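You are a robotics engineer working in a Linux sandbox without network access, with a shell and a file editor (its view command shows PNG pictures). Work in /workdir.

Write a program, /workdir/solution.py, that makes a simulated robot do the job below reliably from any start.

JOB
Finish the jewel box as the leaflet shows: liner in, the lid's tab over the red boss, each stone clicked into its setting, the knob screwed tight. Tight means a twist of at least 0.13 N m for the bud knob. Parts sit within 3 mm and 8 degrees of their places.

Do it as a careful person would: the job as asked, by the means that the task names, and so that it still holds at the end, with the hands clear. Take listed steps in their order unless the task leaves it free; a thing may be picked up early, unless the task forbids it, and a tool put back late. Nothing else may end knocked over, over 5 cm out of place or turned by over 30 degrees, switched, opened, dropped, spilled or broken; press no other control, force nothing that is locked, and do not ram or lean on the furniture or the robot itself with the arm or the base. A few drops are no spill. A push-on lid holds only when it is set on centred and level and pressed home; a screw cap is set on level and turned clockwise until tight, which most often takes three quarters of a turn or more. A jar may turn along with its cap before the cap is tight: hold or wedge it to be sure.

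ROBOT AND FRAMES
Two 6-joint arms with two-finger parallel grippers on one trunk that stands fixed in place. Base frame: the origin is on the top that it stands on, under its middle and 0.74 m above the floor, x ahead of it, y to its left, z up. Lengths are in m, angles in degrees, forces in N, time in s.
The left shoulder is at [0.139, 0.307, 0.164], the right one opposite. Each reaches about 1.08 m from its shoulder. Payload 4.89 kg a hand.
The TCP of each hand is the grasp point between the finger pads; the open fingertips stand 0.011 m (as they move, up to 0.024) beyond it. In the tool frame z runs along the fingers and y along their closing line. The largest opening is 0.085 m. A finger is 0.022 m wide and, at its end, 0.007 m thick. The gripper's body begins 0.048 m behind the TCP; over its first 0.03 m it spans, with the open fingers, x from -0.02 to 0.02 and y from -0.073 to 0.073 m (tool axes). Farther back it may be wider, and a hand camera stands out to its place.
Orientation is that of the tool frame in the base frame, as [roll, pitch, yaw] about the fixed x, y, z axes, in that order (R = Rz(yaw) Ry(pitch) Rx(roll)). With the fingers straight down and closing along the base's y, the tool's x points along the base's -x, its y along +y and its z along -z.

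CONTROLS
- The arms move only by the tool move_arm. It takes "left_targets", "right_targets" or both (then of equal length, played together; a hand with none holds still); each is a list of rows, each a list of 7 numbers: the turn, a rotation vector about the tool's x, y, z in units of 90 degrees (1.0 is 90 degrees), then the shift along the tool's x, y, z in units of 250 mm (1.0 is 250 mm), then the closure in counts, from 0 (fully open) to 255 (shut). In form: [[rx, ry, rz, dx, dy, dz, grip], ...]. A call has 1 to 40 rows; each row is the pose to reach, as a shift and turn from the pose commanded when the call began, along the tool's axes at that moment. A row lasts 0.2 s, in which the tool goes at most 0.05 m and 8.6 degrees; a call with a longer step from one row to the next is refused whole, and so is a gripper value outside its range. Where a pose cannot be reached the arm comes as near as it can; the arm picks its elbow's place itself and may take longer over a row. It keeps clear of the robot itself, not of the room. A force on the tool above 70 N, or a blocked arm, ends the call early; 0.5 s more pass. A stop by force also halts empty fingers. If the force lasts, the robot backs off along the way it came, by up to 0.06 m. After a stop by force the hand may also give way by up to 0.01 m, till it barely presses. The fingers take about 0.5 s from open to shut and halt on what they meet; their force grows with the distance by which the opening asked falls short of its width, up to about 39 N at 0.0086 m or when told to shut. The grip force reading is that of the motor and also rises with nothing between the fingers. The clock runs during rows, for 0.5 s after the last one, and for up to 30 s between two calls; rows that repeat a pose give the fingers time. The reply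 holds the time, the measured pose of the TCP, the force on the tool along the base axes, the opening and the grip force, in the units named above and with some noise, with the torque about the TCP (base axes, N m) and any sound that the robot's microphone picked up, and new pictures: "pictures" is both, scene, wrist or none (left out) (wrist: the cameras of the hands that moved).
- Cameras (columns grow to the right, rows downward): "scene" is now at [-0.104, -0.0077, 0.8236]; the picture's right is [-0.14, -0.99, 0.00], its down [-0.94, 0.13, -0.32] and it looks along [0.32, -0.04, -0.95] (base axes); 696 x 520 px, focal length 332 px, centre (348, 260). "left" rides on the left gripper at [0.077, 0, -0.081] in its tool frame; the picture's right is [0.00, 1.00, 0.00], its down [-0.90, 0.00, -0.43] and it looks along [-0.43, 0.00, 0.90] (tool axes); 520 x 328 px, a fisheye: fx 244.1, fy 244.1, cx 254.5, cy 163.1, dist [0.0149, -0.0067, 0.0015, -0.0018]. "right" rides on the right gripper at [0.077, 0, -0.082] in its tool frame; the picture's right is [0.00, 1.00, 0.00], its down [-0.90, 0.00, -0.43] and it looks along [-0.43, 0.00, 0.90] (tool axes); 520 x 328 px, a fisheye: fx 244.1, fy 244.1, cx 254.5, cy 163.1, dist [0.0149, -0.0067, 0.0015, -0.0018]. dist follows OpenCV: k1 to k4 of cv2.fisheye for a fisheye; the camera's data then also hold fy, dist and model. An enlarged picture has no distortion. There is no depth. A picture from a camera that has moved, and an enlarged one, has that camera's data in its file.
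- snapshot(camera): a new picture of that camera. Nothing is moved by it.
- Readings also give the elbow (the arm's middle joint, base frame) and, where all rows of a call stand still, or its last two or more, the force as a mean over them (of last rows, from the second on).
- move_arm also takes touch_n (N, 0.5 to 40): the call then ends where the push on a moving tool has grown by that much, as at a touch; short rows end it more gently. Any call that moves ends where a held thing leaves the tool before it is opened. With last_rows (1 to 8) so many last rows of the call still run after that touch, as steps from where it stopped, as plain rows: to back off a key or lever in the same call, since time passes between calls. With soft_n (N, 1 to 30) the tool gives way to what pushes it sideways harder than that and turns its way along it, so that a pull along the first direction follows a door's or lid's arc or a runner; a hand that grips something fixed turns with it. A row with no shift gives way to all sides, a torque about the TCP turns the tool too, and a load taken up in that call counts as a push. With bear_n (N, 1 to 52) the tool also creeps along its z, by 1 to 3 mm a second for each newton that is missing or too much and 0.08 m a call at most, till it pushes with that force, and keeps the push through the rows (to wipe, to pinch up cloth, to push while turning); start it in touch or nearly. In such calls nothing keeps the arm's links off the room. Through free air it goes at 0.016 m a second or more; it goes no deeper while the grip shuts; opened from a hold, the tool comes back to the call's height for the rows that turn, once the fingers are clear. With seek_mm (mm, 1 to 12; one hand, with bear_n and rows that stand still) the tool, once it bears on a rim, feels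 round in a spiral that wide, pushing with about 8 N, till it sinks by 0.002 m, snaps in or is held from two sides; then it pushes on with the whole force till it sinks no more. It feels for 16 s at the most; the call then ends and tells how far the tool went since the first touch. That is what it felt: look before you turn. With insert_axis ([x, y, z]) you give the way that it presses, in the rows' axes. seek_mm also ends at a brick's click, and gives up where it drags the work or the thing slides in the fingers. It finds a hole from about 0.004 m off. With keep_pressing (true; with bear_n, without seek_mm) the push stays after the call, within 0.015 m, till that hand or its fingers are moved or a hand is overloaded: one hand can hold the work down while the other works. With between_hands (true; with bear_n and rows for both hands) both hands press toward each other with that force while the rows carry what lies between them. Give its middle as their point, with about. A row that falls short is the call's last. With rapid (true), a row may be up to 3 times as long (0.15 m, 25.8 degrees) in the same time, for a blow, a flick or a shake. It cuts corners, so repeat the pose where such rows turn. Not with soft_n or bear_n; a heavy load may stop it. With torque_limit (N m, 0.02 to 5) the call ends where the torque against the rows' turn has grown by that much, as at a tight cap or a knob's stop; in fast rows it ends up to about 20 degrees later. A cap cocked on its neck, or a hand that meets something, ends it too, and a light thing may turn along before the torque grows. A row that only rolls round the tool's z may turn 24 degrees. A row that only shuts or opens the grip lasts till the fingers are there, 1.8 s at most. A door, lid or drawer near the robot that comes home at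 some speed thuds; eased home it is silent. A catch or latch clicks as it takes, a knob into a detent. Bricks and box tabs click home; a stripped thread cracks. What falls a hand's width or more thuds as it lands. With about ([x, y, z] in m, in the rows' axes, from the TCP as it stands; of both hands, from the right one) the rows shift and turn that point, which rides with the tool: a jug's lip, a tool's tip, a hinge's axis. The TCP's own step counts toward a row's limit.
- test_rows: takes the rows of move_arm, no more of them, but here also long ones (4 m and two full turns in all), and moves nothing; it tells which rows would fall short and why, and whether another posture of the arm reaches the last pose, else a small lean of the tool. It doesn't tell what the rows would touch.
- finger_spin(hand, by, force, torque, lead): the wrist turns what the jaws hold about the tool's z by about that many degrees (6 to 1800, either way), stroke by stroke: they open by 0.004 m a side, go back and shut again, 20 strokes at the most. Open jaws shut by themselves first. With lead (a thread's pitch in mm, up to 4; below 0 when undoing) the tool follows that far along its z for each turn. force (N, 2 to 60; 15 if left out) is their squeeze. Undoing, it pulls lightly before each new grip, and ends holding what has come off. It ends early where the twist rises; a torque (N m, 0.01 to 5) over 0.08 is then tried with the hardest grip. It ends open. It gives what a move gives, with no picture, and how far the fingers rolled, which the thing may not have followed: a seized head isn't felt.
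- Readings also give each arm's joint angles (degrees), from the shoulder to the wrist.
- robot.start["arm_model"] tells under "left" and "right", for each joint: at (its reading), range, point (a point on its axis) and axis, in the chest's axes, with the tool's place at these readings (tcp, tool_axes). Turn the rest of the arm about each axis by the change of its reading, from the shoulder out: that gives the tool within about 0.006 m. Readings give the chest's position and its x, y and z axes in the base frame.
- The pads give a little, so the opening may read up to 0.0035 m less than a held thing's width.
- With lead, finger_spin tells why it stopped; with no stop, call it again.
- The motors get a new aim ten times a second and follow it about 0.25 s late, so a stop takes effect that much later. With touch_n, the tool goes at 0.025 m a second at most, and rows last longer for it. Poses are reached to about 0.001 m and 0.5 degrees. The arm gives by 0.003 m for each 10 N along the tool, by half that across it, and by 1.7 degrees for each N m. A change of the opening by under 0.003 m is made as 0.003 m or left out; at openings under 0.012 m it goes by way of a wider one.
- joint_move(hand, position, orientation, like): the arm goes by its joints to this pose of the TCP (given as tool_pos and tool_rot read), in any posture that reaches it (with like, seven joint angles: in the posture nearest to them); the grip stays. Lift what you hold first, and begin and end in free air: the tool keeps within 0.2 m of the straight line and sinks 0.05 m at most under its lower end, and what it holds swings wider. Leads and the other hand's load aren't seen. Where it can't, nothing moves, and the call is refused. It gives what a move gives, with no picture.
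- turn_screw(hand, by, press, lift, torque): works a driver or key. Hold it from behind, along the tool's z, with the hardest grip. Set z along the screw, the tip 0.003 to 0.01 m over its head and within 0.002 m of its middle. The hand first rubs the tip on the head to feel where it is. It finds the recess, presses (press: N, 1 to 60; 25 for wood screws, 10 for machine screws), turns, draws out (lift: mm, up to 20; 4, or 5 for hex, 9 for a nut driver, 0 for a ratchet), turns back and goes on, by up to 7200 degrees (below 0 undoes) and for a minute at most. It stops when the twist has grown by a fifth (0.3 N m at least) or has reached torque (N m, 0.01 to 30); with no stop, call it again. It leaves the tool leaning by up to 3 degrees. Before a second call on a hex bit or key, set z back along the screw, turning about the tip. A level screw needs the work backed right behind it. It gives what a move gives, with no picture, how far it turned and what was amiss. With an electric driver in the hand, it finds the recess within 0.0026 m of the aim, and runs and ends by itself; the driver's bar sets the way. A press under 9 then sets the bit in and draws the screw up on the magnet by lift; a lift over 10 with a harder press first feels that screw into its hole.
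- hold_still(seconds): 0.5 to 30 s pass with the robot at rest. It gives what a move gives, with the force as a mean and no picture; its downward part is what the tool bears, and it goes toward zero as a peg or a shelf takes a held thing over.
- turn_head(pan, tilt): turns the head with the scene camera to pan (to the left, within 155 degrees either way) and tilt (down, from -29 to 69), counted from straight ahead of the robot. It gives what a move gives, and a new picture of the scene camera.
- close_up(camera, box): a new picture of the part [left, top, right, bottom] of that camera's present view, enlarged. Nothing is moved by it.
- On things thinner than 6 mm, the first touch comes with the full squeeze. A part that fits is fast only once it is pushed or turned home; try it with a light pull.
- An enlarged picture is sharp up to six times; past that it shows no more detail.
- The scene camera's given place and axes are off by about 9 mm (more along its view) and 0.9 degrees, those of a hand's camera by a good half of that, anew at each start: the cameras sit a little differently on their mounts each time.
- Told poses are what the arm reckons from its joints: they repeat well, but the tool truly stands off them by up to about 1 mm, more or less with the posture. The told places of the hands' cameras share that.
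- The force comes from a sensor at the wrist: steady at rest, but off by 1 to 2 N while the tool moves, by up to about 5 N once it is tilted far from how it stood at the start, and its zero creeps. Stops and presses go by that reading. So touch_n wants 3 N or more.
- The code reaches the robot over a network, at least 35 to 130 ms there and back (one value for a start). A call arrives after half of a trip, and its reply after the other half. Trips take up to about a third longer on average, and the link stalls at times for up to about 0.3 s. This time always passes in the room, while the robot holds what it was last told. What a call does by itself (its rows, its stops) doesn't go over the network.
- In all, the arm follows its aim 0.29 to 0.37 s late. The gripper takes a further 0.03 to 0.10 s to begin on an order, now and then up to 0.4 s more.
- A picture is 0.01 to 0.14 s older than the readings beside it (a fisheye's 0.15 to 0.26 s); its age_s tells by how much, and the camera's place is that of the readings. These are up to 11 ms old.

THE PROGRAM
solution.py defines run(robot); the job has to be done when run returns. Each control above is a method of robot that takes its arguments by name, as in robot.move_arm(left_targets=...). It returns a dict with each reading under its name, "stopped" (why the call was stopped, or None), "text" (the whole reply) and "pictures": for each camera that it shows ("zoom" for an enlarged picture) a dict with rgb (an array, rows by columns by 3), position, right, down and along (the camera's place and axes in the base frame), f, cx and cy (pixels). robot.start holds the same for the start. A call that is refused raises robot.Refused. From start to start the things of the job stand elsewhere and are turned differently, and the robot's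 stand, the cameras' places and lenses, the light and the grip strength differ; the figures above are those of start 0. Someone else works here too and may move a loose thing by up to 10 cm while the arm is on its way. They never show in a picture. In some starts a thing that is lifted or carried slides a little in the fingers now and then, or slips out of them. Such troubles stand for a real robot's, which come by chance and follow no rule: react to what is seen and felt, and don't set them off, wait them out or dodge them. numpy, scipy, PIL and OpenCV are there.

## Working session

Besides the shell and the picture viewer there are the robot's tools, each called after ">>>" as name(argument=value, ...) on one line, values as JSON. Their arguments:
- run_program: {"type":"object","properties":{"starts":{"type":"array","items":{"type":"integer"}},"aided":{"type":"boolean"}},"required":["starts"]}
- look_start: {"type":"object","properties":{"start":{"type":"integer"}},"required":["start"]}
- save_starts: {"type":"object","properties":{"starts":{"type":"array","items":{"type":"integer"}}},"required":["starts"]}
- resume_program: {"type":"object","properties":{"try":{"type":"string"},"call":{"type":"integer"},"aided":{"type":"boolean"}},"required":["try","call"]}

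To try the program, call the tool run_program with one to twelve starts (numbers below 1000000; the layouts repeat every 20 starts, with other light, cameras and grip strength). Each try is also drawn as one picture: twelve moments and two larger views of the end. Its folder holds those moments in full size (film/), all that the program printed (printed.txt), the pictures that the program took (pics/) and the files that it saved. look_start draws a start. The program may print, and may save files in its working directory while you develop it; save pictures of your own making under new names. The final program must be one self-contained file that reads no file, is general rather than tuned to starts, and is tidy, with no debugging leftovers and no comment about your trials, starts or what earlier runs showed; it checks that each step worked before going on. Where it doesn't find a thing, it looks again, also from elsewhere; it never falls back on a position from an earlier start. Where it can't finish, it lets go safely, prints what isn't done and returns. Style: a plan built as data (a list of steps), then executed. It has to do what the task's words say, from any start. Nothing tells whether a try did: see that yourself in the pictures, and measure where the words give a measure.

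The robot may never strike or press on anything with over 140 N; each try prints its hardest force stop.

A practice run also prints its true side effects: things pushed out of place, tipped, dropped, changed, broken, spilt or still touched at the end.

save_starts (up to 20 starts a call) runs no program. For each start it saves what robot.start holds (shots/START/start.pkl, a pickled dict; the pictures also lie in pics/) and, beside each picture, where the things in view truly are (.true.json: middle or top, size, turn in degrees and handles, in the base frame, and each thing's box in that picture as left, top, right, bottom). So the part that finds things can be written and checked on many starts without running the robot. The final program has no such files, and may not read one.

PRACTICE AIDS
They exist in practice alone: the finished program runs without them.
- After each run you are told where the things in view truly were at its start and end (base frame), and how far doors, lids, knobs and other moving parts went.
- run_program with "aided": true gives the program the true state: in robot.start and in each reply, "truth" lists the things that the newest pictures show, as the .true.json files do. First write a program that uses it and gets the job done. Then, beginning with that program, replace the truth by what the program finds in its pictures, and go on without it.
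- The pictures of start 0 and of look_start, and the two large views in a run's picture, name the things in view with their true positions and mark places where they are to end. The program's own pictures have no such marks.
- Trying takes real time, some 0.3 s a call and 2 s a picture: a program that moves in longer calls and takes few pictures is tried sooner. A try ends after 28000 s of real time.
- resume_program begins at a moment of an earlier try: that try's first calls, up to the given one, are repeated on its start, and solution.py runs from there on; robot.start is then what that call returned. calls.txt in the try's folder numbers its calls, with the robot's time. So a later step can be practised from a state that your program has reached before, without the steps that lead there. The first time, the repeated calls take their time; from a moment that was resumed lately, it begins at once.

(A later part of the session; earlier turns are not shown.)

```bash
cd /workdir; sed -n 1,175p runs/019_start2/log.txt | cut -c1-220
```

```text
#1 joint r t1.6 0  [0.3764, -0.2282, 0.4981] [179.9, 0.3, -170.0] F[-0.2, -0.2, 0.1] M0.02 w0.0853  
#2 joint r t4.1 0  [0.3039, -0.6989, 0.4982] [179.9, -0.1, 109.8] F[-0.7, -0.1, 0.5] M-0.01 w0.0853  
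#3 joint r t6.7 0  [-0.1721, -0.7086, 0.4977] [179.8, -0.3, 30.1] F[-0.1, -0.7, 0.8] M0.0 w0.0853  
#4 joint l t8.1 0  [0.4198, 0.3357, 0.4984] [179.9, 0.3, -171.8] F[0.4, 0.3, 0.0] M0.0 w0.0853  
#5 joint l t10.3 0  [0.3038, 0.699, 0.4979] [-179.8, -0.1, -110.1] F[0.7, 0.3, -0.2] M0.0 w0.0853  
#6 joint l t12.8 0  [-0.1721, 0.7084, 0.4978] [-179.9, -0.2, -30.0] F[0.5, 0.2, 0.0] M0.0 w0.0853  
> do liner(0, 0, 0.004)
> recover 
> survey 
#7 picture
#8 picture
#9 joint l t15.7 0  [0.3037, 0.6981, 0.4978] [179.9, 0.1, -110.0] F[-0.1, 0.2, 0.0] M0.0 w0.0853  
#10 joint l t18.2 0  [0.3766, 0.228, 0.4977] [179.7, 0.2, 169.9] F[0.5, 0.4, -0.1] M0.0 w0.0853  
#12 move_ l t21.9 14  [0.208, -0.1024, 0.1126] [179.8, 0.0, -110.0] F[0.3, 0.6, 0.2] M-0.01 w0.0853  
! survey: the arm fell short
! recover: the arm fell short
PRINT liner: the arm fell short
> recover 
#13 move_ l t23.1 2  [0.2085, -0.1024, 0.1127] [179.9, -0.2, -110.0] F[0.5, 0.6, 0.4] M-0.01 w0.0853  
> survey 
#14 move_ l t24.3 2  [0.2085, -0.1017, 0.1603] [-179.9, -0.3, -110.0] F[0.0, 0.1, -0.4] M0.0 w0.0853  
#15 joint l t27.8 0  [0.3762, 0.2283, 0.4985] [180.0, 0.1, 170.2] F[0.5, -0.1, -0.1] M-0.01 w0.0853  
#16 joint l t30.3 0  [0.3033, 0.6984, 0.4979] [-179.8, -0.1, -110.1] F[0.2, -0.2, 0.0] M0.0 w0.0853  
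#17 joint l t33.0 0  [-0.1721, 0.7081, 0.4978] [180.0, -0.1, -30.0] F[0.6, 0.5, -0.3] M-0.02 w0.0853  
#18 picture
#19 picture
#20 joint l t35.8 0  [0.3043, 0.6984, 0.498] [179.9, 0.2, -110.0] F[0.1, 0.7, -0.1] M-0.01 w0.0853  
#21 joint l t38.3 0  [0.376, 0.2279, 0.4978] [179.9, 0.2, 170.0] F[0.5, 0.6, 0.2] M0.01 w0.0853  
#23 move_ l t42.0 14  [0.2083, -0.0999, 0.1112] [180.0, 0.1, -110.0] F[0.0, 0.2, 0.4] M-0.01 w0.0853  
#24 move_ l t43.2 2  [0.2088, -0.1001, 0.1113] [180.0, -0.1, -110.0] F[0.5, 0.4, 0.3] M-0.01 w0.0853  
#25 picture
#27 move_ l t46.7 12  [0.1501, -0.0999, 0.1907] [-179.8, -0.1, 159.9] F[0.1, 0.0, -0.3] M0.0 w0.0853  
#28 move_ l t47.9 2  [0.1501, -0.1, 0.1904] [179.7, -0.2, 160.0] F[-0.1, 0.0, -0.4] M0.0 w0.0853  
#29 picture
#31 move_ l t51.3 12  [0.1498, -0.1803, 0.1104] [-179.8, 0.3, 70.0] F[0.3, 0.3, 0.1] M0.01 w0.0853  
#32 move_ l t52.5 2  [0.1507, -0.1802, 0.1103] [179.7, 0.2, 70.1] F[-0.1, 0.3, 0.5] M0.01 w0.0853  
#33 picture
#35 move_ l t56.0 12  [0.2095, -0.1797, 0.1895] [-179.9, 0.3, -20.1] F[0.0, 0.4, -0.3] M-0.02 w0.0853  
#36 move_ l t57.1 2  [0.2095, -0.1798, 0.1895] [-179.9, 0.2, -20.0] F[-0.3, 0.4, -0.4] M-0.02 w0.0853  
#37 picture
< survey  <box [132.5, 0.0, -0.0] y89.9 c0.70> <lid [-8.1, -185.5, 0.0] y10.5 c0.62> <liner [194.2, -229.4, -0.0] y88.7 c0.95> <lotus [16.6, 178.1, 0.0] y73.8 c0.81> <bud [9.3, 255.8, -0.0] y72.6 c0.97> <coral [101.0, 31
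< recover  
> measure_host 
#39 move_ l t60.7 6  [0.0999, -0.0003, 0.124] [179.5, 0.0, -0.1] F[0.3, 0.0, -0.1] M0.0 w0.0853  
#40 move_ l t61.9 2  [0.0998, -0.0004, 0.124] [-179.8, 0.0, -0.1] F[0.5, 0.0, -0.2] M-0.01 w0.0853  
#41 picture
< measure_host  <box [130.6, -0.2, -0.0] y90.0 c0.76>
> find_boss 
#43 move_ l t63.4 2  [0.1609, -0.0007, 0.1252] [-179.9, 0.2, -0.1] F[-0.1, 0.2, 0.2] M0.0 w0.0853  
#44 move_ l t64.5 2  [0.1607, -0.0007, 0.1253] [-179.9, 0.0, -0.1] F[-0.3, 0.2, 0.2] M0.0 w0.0853  
#45 picture
< find_boss  <box [130.6, -0.2, -0.0] y0.0 c0.76>
> pick <liner [194.2, -229.4, -0.0] y88.7 c0.95>
#47 move_ l t68.0 12  [0.1941, -0.2288, 0.1045] [-180.0, 0.1, 88.7] F[0.1, 0.4, -0.1] M0.0 w0.0296  
#48 move_ l t69.2 2  [0.1943, -0.2286, 0.1047] [-180.0, 0.3, 88.6] F[0.2, 0.5, 0.2] M-0.01 w0.0296  
#49 picture
#51 move_ l t70.5 1  [0.1942, -0.2287, 0.1046] [-180.0, -0.2, 88.6] F[0.2, 0.3, 0.0] M-0.01 w0.0296  
#52 move_ l t74.3 15 {'touch_n': 4} [0.1945, -0.2284, 0.0337] [180.0, -0.3, 89.1] F[-0.1, 0.2, 0.2] M0.0 w0.0296  
#53 move_ l t75.6 2  [0.1945, -0.2284, 0.0338] [180.0, -0.2, 89.1] F[-0.4, 1.0, 1.9] M0.01 w0.016  
#54 move_ l t76.8 2  [0.1946, -0.2283, 0.0338] [180.0, -0.3, 89.1] F[-0.1, 0.0, -0.1] M-0.02 w0.016  
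#55 picture
   truth in hand [ 0.2  0.4 20.8] yaw 89.0 tilt 0
< pick True <liner [-0.0, 0.3, 33.8] y0.2 c0.71>
> put_in liner(0, 0, 0.004)
> go_over_seat liner(0, 0, 0.004)
#57 move_ l t79.5 8  [0.1297, 0.0004, 0.093] [179.8, -0.1, 90.2] F[0.1, -0.2, -0.6] M0.0 w0.016  
< go_over_seat [0.1303, -0.0003, 0.0378, 90.1825, -0.2] 
#58 move_ l t80.7 2  [0.1301, 0.0004, 0.0928] [179.8, -0.1, 90.2] F[0.1, 0.0, -0.6] M0.0 w0.016  
#59 picture
   truth in hand [ 0.6 -0.2 20.8] yaw 90.0 tilt 0
> check_load 
< check_load  <liner [0.2, 0.2, 33.8] y0.2 c0.68>
> go_over_seat liner(0, 0, 0.004)
#61 move_ l t81.9 1  [0.13, -0.0006, 0.0937] [-179.6, -0.2, 90.2] F[0.3, -0.2, -0.6] M0.0 w0.016  
< go_over_seat [0.1304, -0.0006, 0.0378, 90.2252, -0.2001] 
#62 move_ l t83.1 2  [0.1307, -0.0009, 0.0783] [179.8, -0.1, 90.2] F[0.2, 0.1, 0.0] M0.02 w0.016  
#63 move_ l t84.3 2  [0.1309, -0.0002, 0.0776] [179.9, -0.1, 90.2] F[0.2, 0.1, 0.1] M-0.01 w0.016  
#64 move_ l t85.5 2  [0.1301, -0.0011, 0.078] [-179.7, -0.2, 90.2] F[0.1, 0.6, -0.2] M-0.01 w0.016  
#65 move_ l t86.6 2  [0.13, 0.0001, 0.0775] [179.8, -0.2, 90.2] F[-0.2, -0.1, -0.2] M0.0 w0.016  
#66 move_ l t89.4 9 {'touch_n': 3} [0.1304, -0.0002, 0.0376] [179.9, -0.2, 90.2] F[0.1, 0.2, 0.7] M0.01 w0.016 stopped in row 9 (left hand): the force on the tool changed by as much as was asked; the commanded pose now l
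#67 move_ l t91.2 5 {'bear_n': 6} [0.1306, -0.0007, 0.0376] [-179.9, 0.1, 90.1] F[0.0, 2.4, 6.5] M0.0 w0.016  
#68 move_ l t92.7 2  [0.1303, -0.0011, 0.0355] [-179.9, 0.0, 90.1] F[0.0, 0.1, 0.3] M0.0 w0.0258  
#69 move_ l t93.9 2  [0.1308, -0.0008, 0.0856] [180.0, -0.2, 90.2] F[0.3, -0.1, 0.2] M-0.01 w0.0258  
< put_in  
> measure_host 
#71 move_ l t95.2 2  [0.1301, -0.0337, 0.1249] [-180.0, -0.4, 90.1] F[0.0, 0.3, -0.2] M-0.01 w0.0853  
#72 move_ l t96.4 2  [0.1302, -0.0337, 0.1249] [-180.0, -0.3, 90.2] F[0.0, 0.3, -0.2] M-0.01 w0.0853  
#73 picture
< measure_host  <box [130.2, 0.1, -0.0] y0.1 c0.73>
< do  
> do lid(0, 0, 0.034)
> pick <lid [-8.1, -185.5, 0.0] y10.5 c0.62>
#75 move_ l t99.6 10  [-0.0088, -0.1847, 0.1083] [179.7, 0.0, 10.2] F[0.8, 0.5, 0.0] M-0.01 w0.0384  
#76 move_ l t100.8 2  [-0.0085, -0.1848, 0.1084] [179.7, 0.0, 10.3] F[0.4, 0.3, -0.1] M-0.02 w0.0384  
#77 picture
#79 move_ l t102.1 1  [-0.0072, -0.1851, 0.1083] [-179.8, -0.2, 10.3] F[0.5, 0.3, -0.2] M0.0 w0.0384  
#80 move_ l t105.9 15 {'touch_n': 4} [-0.0073, -0.186, 0.0376] [-179.6, 0.3, 10.8] F[0.3, 0.2, 0.5] M0.0 w0.0381  
#81 move_ l t107.1 2  [-0.0074, -0.1857, 0.0374] [-179.9, 0.4, 10.8] F[-0.3, 1.4, 1.4] M0.01 w0.0241  
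#82 move_ l t108.3 2  [-0.0074, -0.1857, 0.0374] [-180.0, 0.4, 10.8] F[-0.3, 0.9, 0.5] M-0.01 w0.0241  
#83 picture
   truth in hand [ 8.7 -0.1 17.3] yaw 101.0 tilt 0
< pick True <lid [0.1, 0.3, 37.4] y0.2 c0.54>
> put_in lid(0, 0, 0.034)
> go_over_seat lid(0, 0, 0.034)
#85 move_ l t112.0 13  [0.1298, 0.0007, 0.0976] [179.9, 0.4, 0.5] F[0.2, -0.2, -3.2] M-0.01 w0.0241  
< go_over_seat [0.1303, 0.0004, 0.0714, 0.345, 0.4001] 
#86 move_ l t113.2 2  [0.1299, 0.0005, 0.0976] [179.9, 0.4, 0.6] F[0.4, -0.2, -3.2] M0.0 w0.0241  
#87 picture
   truth in hand [ 8.2 -0.4 17.5] yaw 90.0 tilt 0
> check_load 
< check_load  <lid [0.4, 0.1, 37.4] y0.2 c0.56>
> go_over_seat lid(0, 0, 0.034)
#89 move_ l t114.4 1  [0.1298, 0.0003, 0.0985] [179.9, 0.4, 0.1] F[-0.1, -0.5, -3.3] M-0.01 w0.0241  
< go_over_seat [0.13, 0.0001, 0.0714, 0.3364, 0.4001] 
#90 move_ l t115.6 2  [0.1301, 0.0002, 0.083] [179.9, 0.4, 0.1] F[0.2, 0.1, -2.6] M0.01 w0.0241  
#91 move_ l t117.2 3 {'touch_n': 3} [0.1298, 0.0004, 0.0712] [179.9, 0.4, 0.5] F[0.1, 0.2, -2.6] M0.0 w0.0241 stopped in row 3 (left hand): the force on the tool changed by as much as was asked; the commanded pose now li
#92 move_ l t119.0 5 {'bear_n': 15} [0.1299, 0.0003, 0.0712] [179.9, 0.4, 0.5] F[-1.5, 3.6, 10.9] M-0.03 w0.0241  
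#93 move_ l t121.0 2  [0.13, -0.0001, 0.0675] [-179.8, 0.3, 0.5] F[-0.8, 1.0, 4.5] M0.02 w0.0337  
#94 move_ l t122.2 2  [0.1298, 0.0002, 0.1157] [-179.8, 0.3, 0.5] F[0.0, 0.0, -0.5] M-0.02 w0.0337  
< put_in  
> measure_host 
#96 move_ l t123.9 1  [0.0972, 0.0005, 0.1254] [179.7, 0.0, 0.2] F[0.5, 0.3, 0.0] M-0.01 w0.0847  
#97 move_ l t125.1 2  [0.0972, 0.0004, 0.1254] [-179.8, 0.0, 0.2] F[0.2, 0.4, 0.2] M-0.01 w0.0847  
#98 picture
< measure_host  <lid [130.0, 0.3, 34.0] y0.3 c0.76>
< do  
> do turquoise stone(0.045, 0.045, 0.009)
> pick <turquoise [98.6, 221.8, -0.0] y71.1 c0.83>
#99 move_ l t126.3 1  [0.0977, 0.0001, 0.1597] [179.9, -0.1, 0.2] F[0.3, 0.0, -0.1] M-0.01 w0.0847  
#100 joint l t129.5 0  [0.3762, 0.2285, 0.4976] [-179.9, -0.1, 170.1] F[-0.1, 0.2, 0.0] M-0.02 w0.0847  
#101 joint l t132.1 0  [0.3039, 0.6986, 0.4977] [-179.9, -0.1, -110.1] F[-0.1, -0.3, 0.2] M-0.01 w0.0847  
#102 joint l t134.8 0  [-0.1721, 0.7087, 0.4975] [-179.9, -0.2, -30.1] F[0.1, 0.4, 0.4] M-0.01 w0.0847  
#103 joint r t137.3 0  [0.3043, -0.6981, 0.4978] [-180.0, -0.1, 109.9] F[-0.3, 0.2, 0.7] M-0.01 w0.0853  
#104 joint r t139.8 0  [0.3768, -0.2279, 0.4978] [-179.9, 0.0, -170.0] F[-0.1, -0.5, 0.1] M-0.01 w0.0853  
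#106 move_ r t143.5 14  [0.2089, 0.1006, 0.1106] [-179.9, 0.3, 110.1] F[-0.3, -0.7, 0.8] M0.03 w0.0853  
#107 move_ r t144.7 2  [0.2094, 0.1007, 0.1108] [-179.9, 0.1, 110.1] F[-0.3, -0.7, 0.7] M0.04 w0.0853  
#108 picture
#110 move_ r t148.2 12  [0.1501, 0.0996, 0.1896] [179.7, 0.2, -160.0] F[-0.6, 0.1, -0.1] M0.02 w0.0853  
#111 move_ r t149.3 2  [0.1501, 0.0998, 0.1894] [-179.9, 0.0, -160.1] F[-0.1, 0.0, 0.2] M0.0 w0.0853  
#112 picture
#114 move_ r t152.8 12  [0.1503, 0.1801, 0.1103] [-179.8, -0.2, -70.2] F[-0.8, -0.1, 0.6] M-0.01 w0.0853  
#115 move_ r t154.0 2  [0.1501, 0.1796, 0.1105] [-179.8, -0.1, -70.3] F[-0.9, 0.0, 0.4] M0.0 w0.0853  
#116 picture
#118 move_ r t157.5 12  [0.2105, 0.1803, 0.19] [179.9, 0.1, 20.6] F[-0.5, 0.1, -0.1] M0.0 w0.0853  
#119 move_ r t158.6 2  [0.2106, 0.1804, 0.19] [179.9, 0.1, 20.5] F[-0.5, 0.1, -0.2] M-0.01 w0.0853  
#120 picture
#122 move_ r t161.1 5  [0.0977, 0.2224, 0.0693] [-179.7, 0.4, -19.1] F[0.0, -0.4, 0.7] M0.01 w0.0316  
#123 move_ r t162.3 2  [0.0981, 0.2225, 0.0696] [179.7, 0.2, -19.1] F[-0.3, 0.2, 0.6] M0.0 w0.0316  
#124 picture
#126 move_ r t163.7 1  [0.0981, 0.2235, 0.0696] [-179.8, 0.4, -23.9] F[-0.4, -0.3, 0.6] M0.0 w0.0316  
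#127 move_ r t166.2 9 {'touch_n': 4} [0.0988, 0.2233, 0.0292] [179.9, -0.3, -23.9] F[-0.7, -0.1, 0.7] M0.01 w0.0316  
#128 move_ r t167.4 2  [0.0989, 0.2233, 0.0292] [179.9, -0.3, -23.9] F[-0.7, 0.0, 0.8] M0.02 w0.018  
#129 move_ r t168.6 2  [0.0989, 0.2232, 0.0292] [179.9, -0.3, -23.9] F[-0.6, 0.0, 0.9] M0.01 w0.018  
#130 picture
   truth in hand [-1.3 -0.4 22.2] yaw 156.0 tilt 0
< pick True <turquoise [-1.0, 0.3, 29.2] y-91.2 c0.85>
> put_in turquoise stone(0.045, 0.045, 0.009)
> measure_host 
#132 move_ r t171.1 7  [0.0961, -0.0005, 0.1238] [-179.7, -0.4, 0.0] F[-0.3, -0.1, 0.3] M0.02 w0.018  
#133 move_ r t172.3 2  [0.0963, -0.0005, 0.1237] [-179.8, -0.4, 0.0] F[-0.2, -0.1, 0.4] M0.01 w0.018  
#134 picture
   truth in hand [-1.5 -0.4 21.7] yaw 180.0 tilt 0
< measure_host  <lid [130.6, 0.4, 34.0] y0.2 c0.78>
> check_load 
< check_load  <turquoise [-0.8, 0.4, 29.2] y-89.4 c0.82>
> go_over_seat turquoise stone(0.045, 0.045, 0.009)
#136 move_ r t174.2 4  [0.1762, 0.0468, 0.0957] [179.9, -0.2, 1.1] F[-1.1, -0.8, 0.7] M0.03 w0.018  
< go_over_seat [0.176, 0.046, 0.0722, 0.8039, -0.2906] 
#137 move_ r t175.3 2  [0.1757, 0.0455, 0.0806] [179.9, -0.2, 0.6] F[-0.8, 0.7, 0.2] M0.01 w0.018  
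#138 move_ r t176.5 2  [0.1755, 0.0455, 0.0801] [179.9, -0.2, 0.6] F[-0.2, 0.7, 0.3] M0.01 w0.018  
#139 move_ r t177.7 2  [0.1765, 0.0464, 0.0803] [179.9, -0.2, 1.1] F[-0.9, -0.1, 1.0] M0.02 w0.018  
#140 move_ r t178.9 2  [0.1763, 0.0464, 0.0799] [179.9, -0.2, 1.1] F[-0.4, 0.0, 0.7] M0.02 w0.018  
#141 move_ r t180.3 3 {'touch_n': 3} [0.1758, 0.0458, 0.0745] [-179.6, -0.3, 0.6] F[0.1, -0.4, 2.4] M0.02 w0.018 stopped in row 3 (right hand): the force on the tool changed by as much as was asked; the commanded pose no
#142 move_ r t182.1 5 {'bear_n': 20} [0.176, 0.0456, 0.0731] [179.8, -0.2, 0.6] F[-3.2, -5.5, 20.0] M0.0 w0.018  {'heard': 'snap'}
#143 move_ r t183.7 2  [0.1763, 0.0457, 0.0671] [179.9, -0.2, 0.6] F[-0.2, -0.1, 2.7] M0.03 w0.0279  
```

```bash
cd /workdir; cat runs/016_start1/printed.txt | cut -c1-110 | tail -44; grep -n "do coral" runs/019_start2/log.txt; awk '/^#21[5-9] /,/^#30[3] /' runs/019_start2/log.txt | cut -c1-330
```

```text
 r 11.8  [0.2002, 0.0006, 0.1302] [179.9, -0.1, -0.3] F [0.4, 0.6, 0.1] M [-0.08, 0.07, 0.0] w 0.0852 0.0 
tracked [0. 0. 0.] [-0.2 -0.4 -0.1] [-0.1 -0.   0.1]
tracked [-24.8  21.7  34.9] [-0.2  0.1  0.4] [-0.2 -0.1  0.1]
tracked [ 23.6  -3.4 -14.8] [ 0.4 -0.6 -0.2] [-0.1 -0.   0.1]
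tracked [ 13.1   3.5 -21.6] [0.2 0.1 0.8] [-0.2 -0.   0.1]
tracked [ -3.1 -31.3  29.1] [ 0.1 -0.7  0.2] [ 0.2 -0.1  0.1]
tracked [-27.3  33.2  -7.5] [0.1 0.2 0.1] [-0.1 -0.1  0.1]
tracked [ 12.2 -14.8  -3.5] [ 0.  -0.3  0.6] [0.1 0.  0.1]
tracked [-0.7  1.   2.5] [-0.1  0.2  0.2] [ 0.1 -0.1  0.1]
tracked [ 2.  -1.1  1.4] [-0.1 -0.1 -0.1] [0.1 0.  0.1]
tracked [ 1.5  1.2 -1.4] [-0.1 -0.2  0.1] [0.  0.  0.1]
tracked [-1.2 -1.2 -2.1] [-0.3 -0.2  0.1] [0.  0.  0.1]
tracked [0.1 0.5 0.7] [-0.3 -0.6  0.3] [ 0.1 -0.1  0.1]
measured [  4.9  -8.7 -17.9] [ 0.3  0.3 -0.2] [0.1 0.  0.1]
measured [-25.1  21.4  35.1] [-0.2 -0.2  0.8] [ 0.  -0.2  0.1]
measured [ 23.8  -3.1 -15.6] [ 0.3  0.2 -1. ] [ 0.1  0.5 -0.4]
measured [ 12.8   3.2 -20.6] [-0.3 -0.3  0.7] [-0.4 -0.   0.1]
measured [ -2.8 -31.   28.4] [ 0.5  0.4 -1. ] [ 0.2 -0.1  0.1]
measured [-27.8  32.8  -6.5] [-1.2 -0.2  0. ] [ 0.  -0.2  0.1]
measured [ 13.4 -14.6  -3.6] [0.3 0.  0.5] [0.2 0.  0.1]
measured [-1.  1.  2.] [1.2 0.3 0.4] [-0.4 -0.1 -0.4]
measured [ 0.8 -1.5  1. ] [-0.9  0.2 -0.2] [0.2 0.4 0.1]
measured [ 2.3  1.  -1.2] [-0.1 -0.2 -0. ] [ 0.1 -0.1  0.1]
measured [-1.  -0.9 -2.1] [ 0.8 -0.2 -0.1] [ 0.1 -0.1  0.1]
measured [-0.7  0.7  0.8] [0.2 0.7 0.5] [-0.3 -0.1 -0.3]
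slow [  4.4 -10.  -18.1] [-0.4 -0.5 -0.6] [ 0.1 -0.1  0.1]
slow [-24.4  22.2  35.5] [-0.3  0.3 -0. ] [0.1 0.4 0.1]
slow [ 23.9  -3.6 -14.8] [ 0.  -0.4  0.2] [ 0.1 -0.1  0.1]
slow [ 13.1   3.8 -21.8] [ 0.2 -0.2  0.4] [ 0.1 -0.1  0.1]
slow [ -3.3 -31.1  28.7] [ 0.  -0.  -0.3] [-0.3  0.  -0.4]
slow [-27.3  33.2  -7.2] [-0.2  0.3 -0.1] [ 0.  -0.1  0.1]
up [ 0.   0.2 -0.1] [ 0.1 -0.1  0.1]
down tracked [0.1 0.2 0.5] [ 0.  -0.1  0.1]
down tracked [-0.2  0.2  0.3] [ 0.1 -0.1  0.1]
down tracked [ 0.   0.4 -0.1] [ 0.  -0.1  0.1]
down tracked [ 0.1  0.2 -0.3] [ 0.  -0.1  0.1]
down tracked [0.1 0.1 0.1] [ 0.  -0.1  0.1]
down tracked [ 0.3  0.2 -0.2] [ 0.  -0.1  0.1]
still [ 0.3  0.1 -0.1] [ 0.  -0.1  0.1]
still [ 0.3  0.1 -0.1] [ 0.  -0.1  0.1]
still [ 0.3  0.1 -0.1] [ 0.  -0.1  0.1]
zero [ 0.3  0.1 -0.1] [ 0.  -0.1  0.1]
zero [ 0.3  0.1 -0.1] [ 0.  -0.1  0.1]
zero [ 0.3  0.1 -0.1] [ 0.  -0.1  0.1]
296:> do coral stone(0.045, 0, 0.009)
350:> do coral stone(-0.045, 0, 0.009)
#215 move_ r t253.6 2  [0.0858, -0.0438, 0.0955] [180.0, -0.3, -0.4] F[-0.1, -0.4, 0.2] M0.0 w0.018  
< go_over_seat [0.0854, -0.0438, 0.0719, -0.4597, -0.2] 
#216 move_ r t254.8 2  [0.0849, -0.0433, 0.0805] [180.0, -0.3, -0.4] F[-0.5, 0.7, 0.5] M0.01 w0.018  
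#217 move_ r t256.0 2  [0.0857, -0.0442, 0.0799] [180.0, -0.3, -0.4] F[-0.3, -0.3, -0.5] M0.02 w0.018  
#218 move_ r t257.1 2  [0.0857, -0.0442, 0.0794] [180.0, -0.3, -0.4] F[-0.8, -0.1, 0.7] M0.0 w0.018  
#219 move_ r t258.3 2  [0.085, -0.0431, 0.0806] [-179.9, 0.2, -0.9] F[-0.4, -0.3, 0.2] M0.0 w0.018  
#220 move_ r t259.7 3 {'touch_n': 3} [0.0849, -0.0438, 0.0735] [179.6, 0.0, -0.4] F[-0.4, -0.8, -1.9] M0.04 w0.018 stopped in row 3 (right hand): the force on the tool changed by as much as was asked; the commanded pose now lies on the row's line, as far along as the tool got {'heard': 'snap'}
#221 move_ r t261.5 5 {'bear_n': 20} [0.0848, -0.0438, 0.0727] [-179.9, -0.2, -0.4] F[-2.6, -9.9, 18.9] M-0.01 w0.018  
#222 move_ r t263.1 2  [0.0852, -0.0434, 0.0671] [-179.9, -0.2, -0.4] F[-0.6, -0.9, 3.3] M0.01 w0.0279  
#223 move_ r t264.2 2  [0.0849, -0.0438, 0.1164] [-179.8, -0.2, -0.4] F[-0.8, -0.2, 0.8] M-0.01 w0.0279  
< put_in  
> measure_host 
#225 move_ r t266.2 2  [0.0986, 0.0013, 0.125] [-179.9, -0.2, 0.1] F[-0.5, 0.4, 0.2] M0.0 w0.0847  
#226 move_ r t267.4 2  [0.0986, 0.0012, 0.125] [-179.9, -0.2, 0.1] F[-0.6, 0.4, 0.3] M0.0 w0.0847  
#227 picture
< measure_host  <lid [131.1, 1.3, 34.0] y-0.2 c0.88>
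< do  
> do coral stone(0.045, 0, 0.009)
> pick <coral [101.0, 315.0, -0.0] y92.9 c1.00>
#229 move_ r t270.5 10  [0.1006, 0.2839, 0.0737] [179.3, 13.1, -65.4] F[0.5, -0.8, 0.8] M0.0 w0.032 stopped in row 10 (right hand): the arm was blocked (arm near the robot's body); the commanded pose is now the measured one {'stops so far': 1}
! pick: the hand met something
PRINT coral stone: the hand met something
> recover 
#230 move_ r t271.7 2  [0.1005, 0.2836, 0.0744] [-179.8, 13.3, -65.1] F[0.5, -0.2, 0.3] M0.0 w0.0422  {'stops so far': 1}
> survey 
#231 move_ r t273.1 3  [0.1008, 0.2834, 0.1605] [-179.8, 13.3, -65.1] F[0.9, -0.9, 0.6] M0.01 w0.0422  {'stops so far': 1}
#232 joint r t275.3 0  [0.3761, -0.2286, 0.4979] [179.8, 0.2, -170.1] F[-0.1, 0.1, -0.1] M-0.01 w0.0422  {'stops so far': 1}
#233 joint r t277.8 0  [0.3041, -0.6988, 0.4983] [-180.0, -0.2, 110.1] F[-0.5, -0.5, 0.4] M0.0 w0.0422  {'stops so far': 1}
#234 joint r t280.5 0  [-0.172, -0.7087, 0.498] [180.0, -0.1, 30.1] F[-0.1, -0.9, 0.1] M0.0 w0.0422  {'stops so far': 1}
#235 picture
#236 picture
< survey  <lid [131.1, 1.3, 34.0] y-0.2 c0.88> <turquoise [176.2, 46.1, 43.0] y-0.2 c0.00> <turquoise [176.0, -43.9, 43.0] y-0.2 c0.00> <turquoise [86.2, 46.4, 43.0] y-0.2 c0.00> <turquoise [86.0, -43.6, 43.0] y-0.2 c0.00> <lotus [16.5, 177.9, -0.0] y46.3 c0.80> <bud [9.2, 255.7, 0.0] y77.5 c0.98> <coral [100.9, 315.0, -0.0] y52
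< recover  
> pick <coral [200.7, 238.0, -0.0] y38.0 c0.97>
#237 joint r t283.5 0  [0.3044, -0.698, 0.4979] [-179.9, 0.3, 110.1] F[-0.7, -0.5, -0.3] M0.01 w0.0422  {'stops so far': 1}
#238 joint r t286.0 0  [0.3761, -0.2279, 0.498] [-179.9, 0.1, -170.1] F[-0.8, 0.5, -0.5] M0.02 w0.0422  {'stops so far': 1}
#240 move_ r t290.5 17  [0.1987, 0.2379, 0.07] [-180.0, -0.2, -142.1] F[-0.6, -0.4, 0.1] M0.0 w0.032  {'stops so far': 1}
#241 move_ r t291.7 2  [0.1992, 0.2378, 0.0704] [179.9, -0.1, -142.2] F[-0.6, -0.3, 0.1] M0.0 w0.032  {'stops so far': 1}
#242 picture
#244 move_ r t293.0 1  [0.2015, 0.2401, 0.0692] [179.9, -0.1, -148.9] F[0.0, -0.3, 0.9] M0.01 w0.032  {'stops so far': 1}
#245 move_ r t295.4 8 {'touch_n': 4} [0.2005, 0.2391, 0.0291] [-179.8, 0.2, -149.4] F[-0.3, -0.1, 1.2] M0.02 w0.032  {'stops so far': 1}
#246 move_ r t296.6 2  [0.2005, 0.2391, 0.0293] [-179.8, 0.3, -149.4] F[-0.6, -0.3, 1.4] M0.02 w0.0177  {'stops so far': 1}
#247 move_ r t297.8 2  [0.2006, 0.239, 0.0294] [179.5, 0.1, -149.4] F[-0.7, -0.5, 1.4] M0.01 w0.0177  {'stops so far': 1}
#248 picture
   truth in hand [ 0.6  0.1 21.4] yaw 42.0 tilt 1
< pick True <coral [-0.3, -0.4, 29.3] y176.1 c0.66>
> put_in coral stone(0.045, 0, 0.009)
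> measure_host 
#250 move_ r t300.4 8  [0.1643, 0.0011, 0.1246] [-179.9, 0.3, -180.0] F[-0.1, 0.6, -0.1] M0.01 w0.0177  {'stops so far': 1}
#251 move_ r t301.6 2  [0.1645, 0.001, 0.1255] [-179.9, 0.3, -179.9] F[-0.1, 0.5, 0.2] M0.0 w0.0177  {'stops so far': 1}
#252 picture
   truth in hand [ 0.6  0.  21.5] yaw 11.0 tilt 0
< measure_host  <lid [131.8, 1.1, 34.0] y0.3 c0.57>
> check_load 
< check_load  <coral [-0.2, 0.2, 29.3] y169.4 c0.58>
> go_over_seat coral stone(0.045, 0, 0.009)
#254 move_ r t302.9 1  [0.1766, 0.0014, 0.0957] [-179.9, 0.3, -179.9] F[-0.1, -0.4, 0.6] M0.01 w0.0177  {'stops so far': 1}
< go_over_seat [0.1764, 0.0013, 0.0723, -179.6782, 0.3552] 
#255 move_ r t304.1 2  [0.1757, 0.0016, 0.0807] [179.7, 0.3, -179.5] F[-0.8, -0.1, 0.3] M0.01 w0.0177  {'stops so far': 1}
#256 move_ r t305.2 2  [0.1765, 0.0015, 0.0807] [-179.8, 0.3, -179.6] F[-0.6, -0.5, 0.3] M0.01 w0.0177  {'stops so far': 1}
#257 move_ r t306.6 3 {'touch_n': 3} [0.1763, 0.0014, 0.0749] [179.8, 0.3, 179.9] F[-0.7, -0.5, 2.0] M0.01 w0.0177 stopped in row 3 (right hand): the force on the tool changed by as much as was asked; the commanded pose now lies on the row's line, as far along as the tool got {'stops so far': 1}
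#258 move_ r t308.4 5 {'bear_n': 20} [0.1762, 0.0011, 0.0736] [179.9, 0.3, 179.9] F[-3.3, -4.9, 18.4] M0.0 w0.0177  {'heard': 'snap', 'stops so far': 1}
#259 move_ r t310.0 2  [0.1759, 0.001, 0.0674] [179.8, 0.2, 179.9] F[-1.0, -0.4, 2.6] M0.01 w0.0275  {'stops so far': 1}
#260 move_ r t311.2 2  [0.1767, 0.0013, 0.1169] [-179.7, 0.2, 179.9] F[-1.0, -0.1, 0.5] M0.02 w0.0275  {'stops so far': 1}
< put_in  
> measure_host 
#262 move_ r t312.9 1  [0.1648, 0.0011, 0.1247] [-179.8, 0.3, -179.4] F[-0.6, 0.0, 0.5] M0.0 w0.0847  {'stops so far': 1}
#263 move_ r t314.1 2  [0.1648, 0.0011, 0.1247] [-179.8, 0.3, -179.4] F[-0.5, 0.5, 0.2] M-0.01 w0.0847  {'stops so far': 1}
#264 picture
< measure_host  <lid [131.9, 0.6, 34.0] y-0.3 c0.74>
< do  
> do coral stone(-0.045, 0, 0.009)
> pick <coral [100.9, 315.0, -0.0] y52.7 c1.00>
#266 move_ r t318.2 15  [0.1082, 0.2849, 0.0759] [179.9, 22.9, -77.2] F[0.8, -2.3, 1.1] M0.01 w0.0316 stopped in row 15 (right hand): the arm was blocked (arm near the robot's body); the commanded pose is now the measured one {'stops so far': 2}
! pick: the hand met something
PRINT coral stone: the hand met something
> recover 
#267 move_ r t319.4 2  [0.1081, 0.2846, 0.076] [179.9, 22.8, -77.3] F[0.7, -2.4, 1.1] M0.01 w0.0422  {'stops so far': 2}
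> survey 
#268 move_ r t320.8 3  [0.1078, 0.2844, 0.1602] [179.9, 22.8, -77.3] F[-0.1, -1.4, 1.5] M-0.03 w0.0422  {'stops so far': 2}
#269 joint r t323.2 0  [0.3765, -0.2284, 0.4979] [180.0, 0.0, -170.1] F[0.5, 1.1, -0.3] M-0.02 w0.0415  {'stops so far': 2}
#270 joint r t325.7 0  [0.3035, -0.6982, 0.498] [179.9, -0.2, 110.1] F[-0.9, 0.7, 0.7] M0.0 w0.0415  {'stops so far': 2}
#271 joint r t328.4 0  [-0.1722, -0.708, 0.4976] [-179.9, -0.2, 30.0] F[-0.7, -0.1, 0.5] M0.01 w0.0415  {'stops so far': 2}
#272 picture
#273 picture
< survey  <lid [131.9, 0.6, 34.0] y-0.3 c0.74> <turquoise [177.1, 45.3, 43.0] y-0.3 c0.00> <turquoise [176.6, -44.6, 43.0] y-0.3 c0.00> <turquoise [87.1, 45.8, 43.0] y-0.3 c0.00> <turquoise [86.6, -44.2, 43.0] y-0.3 c0.00> <coral [176.9, 0.4, 43.0] y-0.3 c0.00> <lotus [16.5, 177.9, -0.0] y75.1 c0.81> <bud [9.3, 255.7, 0.0] y93.4
< recover  
> pick <coral [100.9, 315.1, -0.0] y52.6 c0.97>
#274 joint r t331.5 0  [0.3039, -0.6982, 0.4977] [-179.9, 0.1, 109.8] F[-0.2, 0.0, -0.1] M-0.01 w0.0415  {'stops so far': 2}
#275 joint r t334.0 0  [0.3767, -0.2277, 0.4975] [-179.8, 0.2, -170.1] F[-0.8, 0.2, 1.0] M0.0 w0.0415  {'stops so far': 2}
#276 test right hand would fall short: row 19, 20, 21 (row 19: the arm would meet the robot's body; short by 0.007 m and 1.0 degrees; another posture of the arm reaches the last pose)
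#277 test right hand would fall short: row 20, 21, 22 (row 20: the arm would meet the robot's body; short by 0.021 m and 0.0 degrees; another posture of the arm reaches the last pose)
#278 test right hand would fall short: row 20, 21, 22 (row 20: the arm would meet the robot's body; short by 0.021 m and 0.0 degrees; another posture of the arm reaches the last pose)
#279 test right hand would fall short: row 19, 20 (row 19: the arm would meet the robot's body; short by 0.01 m and 1.0 degrees; no clear posture reaches the last pose from here)
#280 test right hand would fall short: row 19, 20, 21 (row 19: the arm would meet the robot's body; short by 0.005 m and 1.0 degrees; no clear posture reaches the last pose from here)
#281 test right hand would fall short: row 20, 21 (row 20: the arm would meet the robot's body; short by 0.024 m and 0.0 degrees; no clear posture reaches the last pose from here)
#282 test right hand would fall short: row 19, 20, 21 (row 19: the arm would meet the robot's body; short by 0.006 m and 1.0 degrees; another posture of the arm reaches the last pose)
#283 test right hand would fall short: row 20, 21, 22 (row 20: the arm would meet the robot's body; short by 0.019 m and 0.0 degrees; another posture of the arm reaches the last pose)
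#284 test right hand would fall short: row 20, 21, 22 (row 20: the arm would meet the robot's body; short by 0.019 m and 0.0 degrees; another posture of the arm reaches the last pose)
#285 test right hand would fall short: row 20 (row 20: the arm would meet the robot's body; short by 0.026 m and 0.0 degrees; another posture of the arm reaches the last pose)
#286 test right hand would fall short: row 20, 21 (row 20: the arm would meet the robot's body; short by 0.019 m and 0.0 degrees; another posture of the arm reaches the last pose)
#287 test right hand would fall short: row 20, 21 (row 20: the arm would meet the robot's body; short by 0.021 m and 0.0 degrees; another posture of the arm reaches the last pose)
#288 test right hand would fall short: row 19, 20 (row 19: the arm would meet the robot's body; short by 0.016 m and 3.0 degrees; no clear posture reaches the last pose from here)
#289 test right hand would fall short: row 19, 20, 21 (row 19: the arm would meet the robot's body; short by 0.007 m and 1.0 degrees; no clear posture reaches the last pose from here)
#290 test right hand would fall short: row 20, 21 (row 20: the arm would meet the robot's body; short by 0.025 m and 0.0 degrees; no clear posture reaches the last pose from here)
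#291 test right hand would fall short: row 20 (row 20: the arm would meet the robot's body; short by 0.01 m and 0.0 degrees; another posture of the arm reaches the last pose)
#292 test right hand would fall short: row 21 (row 21: the arm would meet the robot's body; short by 0.01 m and 0.0 degrees; another posture of the arm reaches the last pose)
#293 test right hand would fall short: row 21 (row 21: the arm would meet the robot's body; short by 0.01 m and 0.0 degrees; another posture of the arm reaches the last pose)
#294 test right hand would fall short: row 19, 20 (row 19: the arm would meet the robot's body; short by 0.004 m and 1.0 degrees; another posture of the arm reaches the last pose)
#295 test right hand would fall short: row 20, 21 (row 20: the arm would meet the robot's body; short by 0.016 m and 0.0 degrees; another posture of the arm reaches the last pose)
#296 test right hand would fall short: row 20, 21 (row 20: the arm would meet the robot's body; short by 0.017 m and 0.0 degrees; another posture of the arm reaches the last pose)
#297 test right hand would fall short: row 19, 20, 21 (row 19: the arm would meet the robot's body; short by 0.004 m and 0.0 degrees; another posture of the arm reaches the last pose)
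#298 test right hand would fall short: row 20, 21, 22 (row 20: the arm would meet the robot's body; short by 0.016 m and 0.0 degrees; another posture of the arm reaches the last pose)
#299 test right hand would fall short: row 20, 21, 22 (row 20: the arm would meet the robot's body; short by 0.017 m and 0.0 degrees; another posture of the arm reaches the last pose)
#301 move_ r t342.3 19  [0.0989, 0.3062, 0.0714] [179.8, 35.0, -82.6] F[0.9, -2.7, 1.7] M0.04 w0.0316  {'stops so far': 2}
! pick: the arm fell short
PRINT coral stone: the arm fell short
> recover 
#302 move_ r t343.5 2  [0.0991, 0.3063, 0.0713] [179.8, 35.1, -82.6] F[1.0, -2.9, 1.7] M0.05 w0.0422  {'stops so far': 2}
> survey 
#303 move_ r t344.8 3  [0.0991, 0.3063, 0.1604] [179.8, 35.1, -82.6] F[0.4, -2.9, 1.1] M-0.01 w0.0422  {'stops so far': 2}
```

```bash
cd /workdir; grep -v " test " runs/019_start2/log.txt | awk '/^#30[4] /,0' | cut -c1-250 | head -70; grep " test " runs/019_start2/log.txt | sed 's/.*(row [0-9]*: //; s/;.*//' | sort | uniq -c
```

```text
#304 joint r t347.7 0  [0.3766, -0.2286, 0.4985] [-179.9, 0.1, -170.2] F[-1.1, -0.1, 0.7] M-0.02 w0.0415  {'stops so far': 2}
#305 joint r t350.2 0  [0.3034, -0.6981, 0.4979] [180.0, -0.2, 110.0] F[-0.4, 0.4, 0.1] M-0.01 w0.0415  {'stops so far': 2}
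#306 joint r t352.7 0  [-0.1722, -0.7082, 0.4977] [179.8, -0.3, 30.1] F[0.2, -0.3, 0.2] M0.0 w0.0415  {'stops so far': 2}
#307 picture
#308 picture
< survey  <lid [131.9, 0.6, 34.0] y-0.3 c0.74> <turquoise [177.1, 45.3, 43.0] y-0.3 c0.00> <turquoise [176.6, -44.6, 43.0] y-0.3 c0.00> <turquoise [87.1, 45.8, 43.0] y-0.3 c0.00> <turquoise [86.6, -44.2, 43.0] y-0.3 c0.00> <coral [176.9, 0.4, 43.0] y
< recover  
> pick <coral [101.0, 315.1, -0.0] y52.1 c1.00>
#309 joint r t355.8 0  [0.3043, -0.6981, 0.498] [179.9, -0.1, 110.2] F[-0.7, -0.1, 0.0] M0.01 w0.0415  {'stops so far': 2}
#310 joint r t358.3 0  [0.3765, -0.2285, 0.4978] [-179.8, 0.1, -170.0] F[-0.6, 0.1, -0.1] M-0.01 w0.0415  {'stops so far': 2}
#327 move_ r t365.3 19  [0.1001, 0.3112, 0.072] [179.8, 24.9, -82.9] F[1.0, -2.7, 1.5] M0.04 w0.0316  {'stops so far': 2}
#328 move_ r t366.5 2  [0.1005, 0.3114, 0.0721] [-179.8, 25.1, -82.7] F[0.7, -2.6, 1.0] M0.03 w0.0316  {'stops so far': 2}
#329 picture
#343 move_ r t369.8 3  [0.1055, 0.305, 0.067] [-179.8, 45.0, -71.8] F[1.9, -3.5, 2.3] M0.06 w0.0316  {'stops so far': 2}
#344 move_ r t371.0 2  [0.105, 0.3051, 0.0666] [179.7, 45.2, -71.9] F[2.5, -3.4, 2.0] M0.11 w0.0316  {'stops so far': 2}
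#345 picture
#377 move_ r t377.0 4  [0.1005, 0.312, 0.0693] [-180.0, 25.2, -85.7] F[-0.3, -2.1, 1.4] M-0.02 w0.0316  {'stops so far': 2}
#378 move_ r t378.2 2  [0.1009, 0.3118, 0.0697] [-179.9, 25.2, -85.7] F[0.1, -2.1, 1.7] M0.0 w0.0316  {'stops so far': 2}
#379 picture
#408 move_ r t383.2 1  [0.1009, 0.3118, 0.0697] [-179.9, 25.2, -85.7] F[0.1, -2.4, 1.6] M0.0 w0.0316  {'stops so far': 2}
#409 move_ r t384.5 9 {'touch_n': 4} [0.1009, 0.3122, 0.0627] [-179.9, 25.2, -85.7] F[-0.1, -1.7, 1.5] M0.0 w0.0316  {'right hand out of reach, approached as far as the arm can': "row 3 (row 3: the arm would meet the robot's body; short by 0.007 m an
#410 move_ r t385.7 2  [0.1001, 0.311, 0.0627] [179.7, 24.8, -86.0] F[-1.1, -7.0, 3.0] M0.04 w0.0  {'stops so far': 2}
! pick: the fingers did not get the coral stone
PRINT coral stone: the fingers did not get the coral stone
> recover 
#411 move_ r t387.3 2  [0.1002, 0.3111, 0.0627] [179.8, 25.2, -86.0] F[0.3, -3.9, 1.2] M0.03 w0.0099  {'stops so far': 2}
> survey 
#412 move_ r t388.7 3  [0.1004, 0.3118, 0.16] [-179.7, 25.0, -85.7] F[0.2, -2.2, 1.6] M-0.02 w0.0099  {'stops so far': 2}
#413 joint r t391.2 0  [0.3758, -0.2283, 0.4981] [179.9, 0.1, -170.2] F[0.4, 0.4, -0.1] M-0.03 w0.0099  {'stops so far': 2}
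#414 joint r t393.8 0  [0.304, -0.6987, 0.4983] [-180.0, 0.0, 110.3] F[-0.7, -0.1, 0.2] M0.0 w0.0099  {'stops so far': 2}
#415 joint r t396.4 0  [-0.1723, -0.708, 0.4978] [179.9, -0.2, 30.0] F[-0.5, 0.1, 0.6] M-0.01 w0.0099  {'stops so far': 2}
#416 picture
#417 picture
< survey  <lid [131.9, 0.6, 34.0] y-0.3 c0.74> <turquoise [177.1, 45.3, 43.0] y-0.3 c0.00> <turquoise [176.6, -44.6, 43.0] y-0.3 c0.00> <turquoise [87.1, 45.8, 43.0] y-0.3 c0.00> <turquoise [86.6, -44.2, 43.0] y-0.3 c0.00> <coral [176.9, 0.4, 43.0] y
< recover  
> pick <coral [100.9, 315.1, -0.0] y52.6 c0.99>
#418 joint r t399.5 0  [0.3044, -0.6974, 0.4982] [179.9, 0.0, 110.1] F[-0.7, 0.4, 0.4] M-0.02 w0.0099  {'stops so far': 2}
#419 joint r t402.0 0  [0.3761, -0.228, 0.4976] [-179.7, 0.1, -169.9] F[-0.6, -1.0, 0.5] M-0.02 w0.0099  {'stops so far': 2}
! pick: no hand can get there
PRINT coral stone: no hand can get there
> recover 
#561 move_ r t423.0 2  [0.3762, -0.2282, 0.4976] [179.6, 0.2, -170.0] F[-0.4, -0.7, 0.6] M-0.02 w0.0201  {'stops so far': 2}
> survey 
#562 joint r t424.0 0  [0.3773, -0.2294, 0.4976] [-179.9, 0.1, -170.5] F[-0.2, -0.1, 0.8] M0.0 w0.0201  {'stops so far': 2}
#563 joint r t426.5 0  [0.3037, -0.6985, 0.4978] [-180.0, 0.0, 110.1] F[-0.1, -0.4, 0.2] M0.0 w0.0201  {'stops so far': 2}
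#564 joint r t429.2 0  [-0.172, -0.7083, 0.4977] [-180.0, -0.1, 30.0] F[-0.6, -0.5, -0.5] M-0.02 w0.0201  {'stops so far': 2}
#565 picture
#566 picture
< survey  <lid [131.9, 0.6, 34.0] y-0.3 c0.74> <turquoise [177.1, 45.3, 43.0] y-0.3 c0.00> <turquoise [176.6, -44.6, 43.0] y-0.3 c0.00> <turquoise [87.1, 45.8, 43.0] y-0.3 c0.00> <turquoise [86.6, -44.2, 43.0] y-0.3 c0.00> <coral [176.9, 0.4, 43.0] y
< recover  
> pick <coral [100.9, 315.0, -0.0] y52.8 c1.00>
#567 joint r t432.3 0  [0.3041, -0.698, 0.498] [-179.9, 0.1, 110.0] F[-0.5, -0.1, 0.4] M-0.02 w0.0201  {'stops so far': 2}
#568 joint r t434.8 0  [0.3759, -0.2278, 0.4975] [-179.9, 0.1, -169.9] F[-0.7, -0.4, -0.2] M-0.02 w0.0201  {'stops so far': 2}
#600 move_ r t443.7 19  [0.1025, 0.3024, 0.0682] [-179.8, 45.0, -82.1] F[1.1, -4.4, 2.9] M0.05 w0.032  {'stops so far': 2}
#601 move_ r t444.9 2  [0.103, 0.3025, 0.0678] [-179.9, 45.2, -82.1] F[1.4, -4.4, 2.9] M0.08 w0.032  {'stops so far': 2}
#602 picture
! pick: no hand can get there
PRINT coral stone: no hand can get there
> recover 
#702 move_ r t460.2 2  [0.1031, 0.3033, 0.068] [179.4, 45.3, -82.6] F[1.3, -4.3, 2.8] M0.06 w0.0422  {'stops so far': 2}
> survey 
#703 move_ r t461.6 3  [0.1033, 0.3033, 0.1597] [-179.9, 45.1, -82.2] F[1.5, -4.1, 2.3] M0.05 w0.0422  {'stops so far': 2}
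#704 joint r t464.7 0  [0.3762, -0.2281, 0.4983] [-179.9, 0.3, -170.0] F[-0.2, 0.3, 0.2] M-0.02 w0.0422  {'stops so far': 2}
#705 joint r t467.3 0  [0.304, -0.6985, 0.4976] [179.9, -0.3, 109.8] F[-0.1, 0.5, 0.0] M-0.01 w0.0422  {'stops so far': 2}
#706 joint r t470.0 0  [-0.172, -0.7082, 0.4983] [-179.9, -0.2, 29.9] F[-0.3, 0.3, 0.4] M-0.01 w0.0422  {'stops so far': 2}
#707 picture
#708 picture
< survey  <lid [131.9, 0.6, 34.0] y-0.3 c0.74> <turquoise [177.1, 45.3, 43.0] y-0.3 c0.00> <turquoise [176.6, -44.6, 43.0] y-0.3 c0.00> <turquoise [87.1, 45.8, 43.0] y-0.3 c0.00> <turquoise [86.6, -44.2, 43.0] y-0.3 c0.00> <coral [176.9, 0.4, 43.0] y
< recover  
> pick <coral [100.9, 315.0, -0.0] y52.3 c1.00>
     15 joint 6 at its end (1 is at the shoulder)
    598 the arm would meet the robot's body
```

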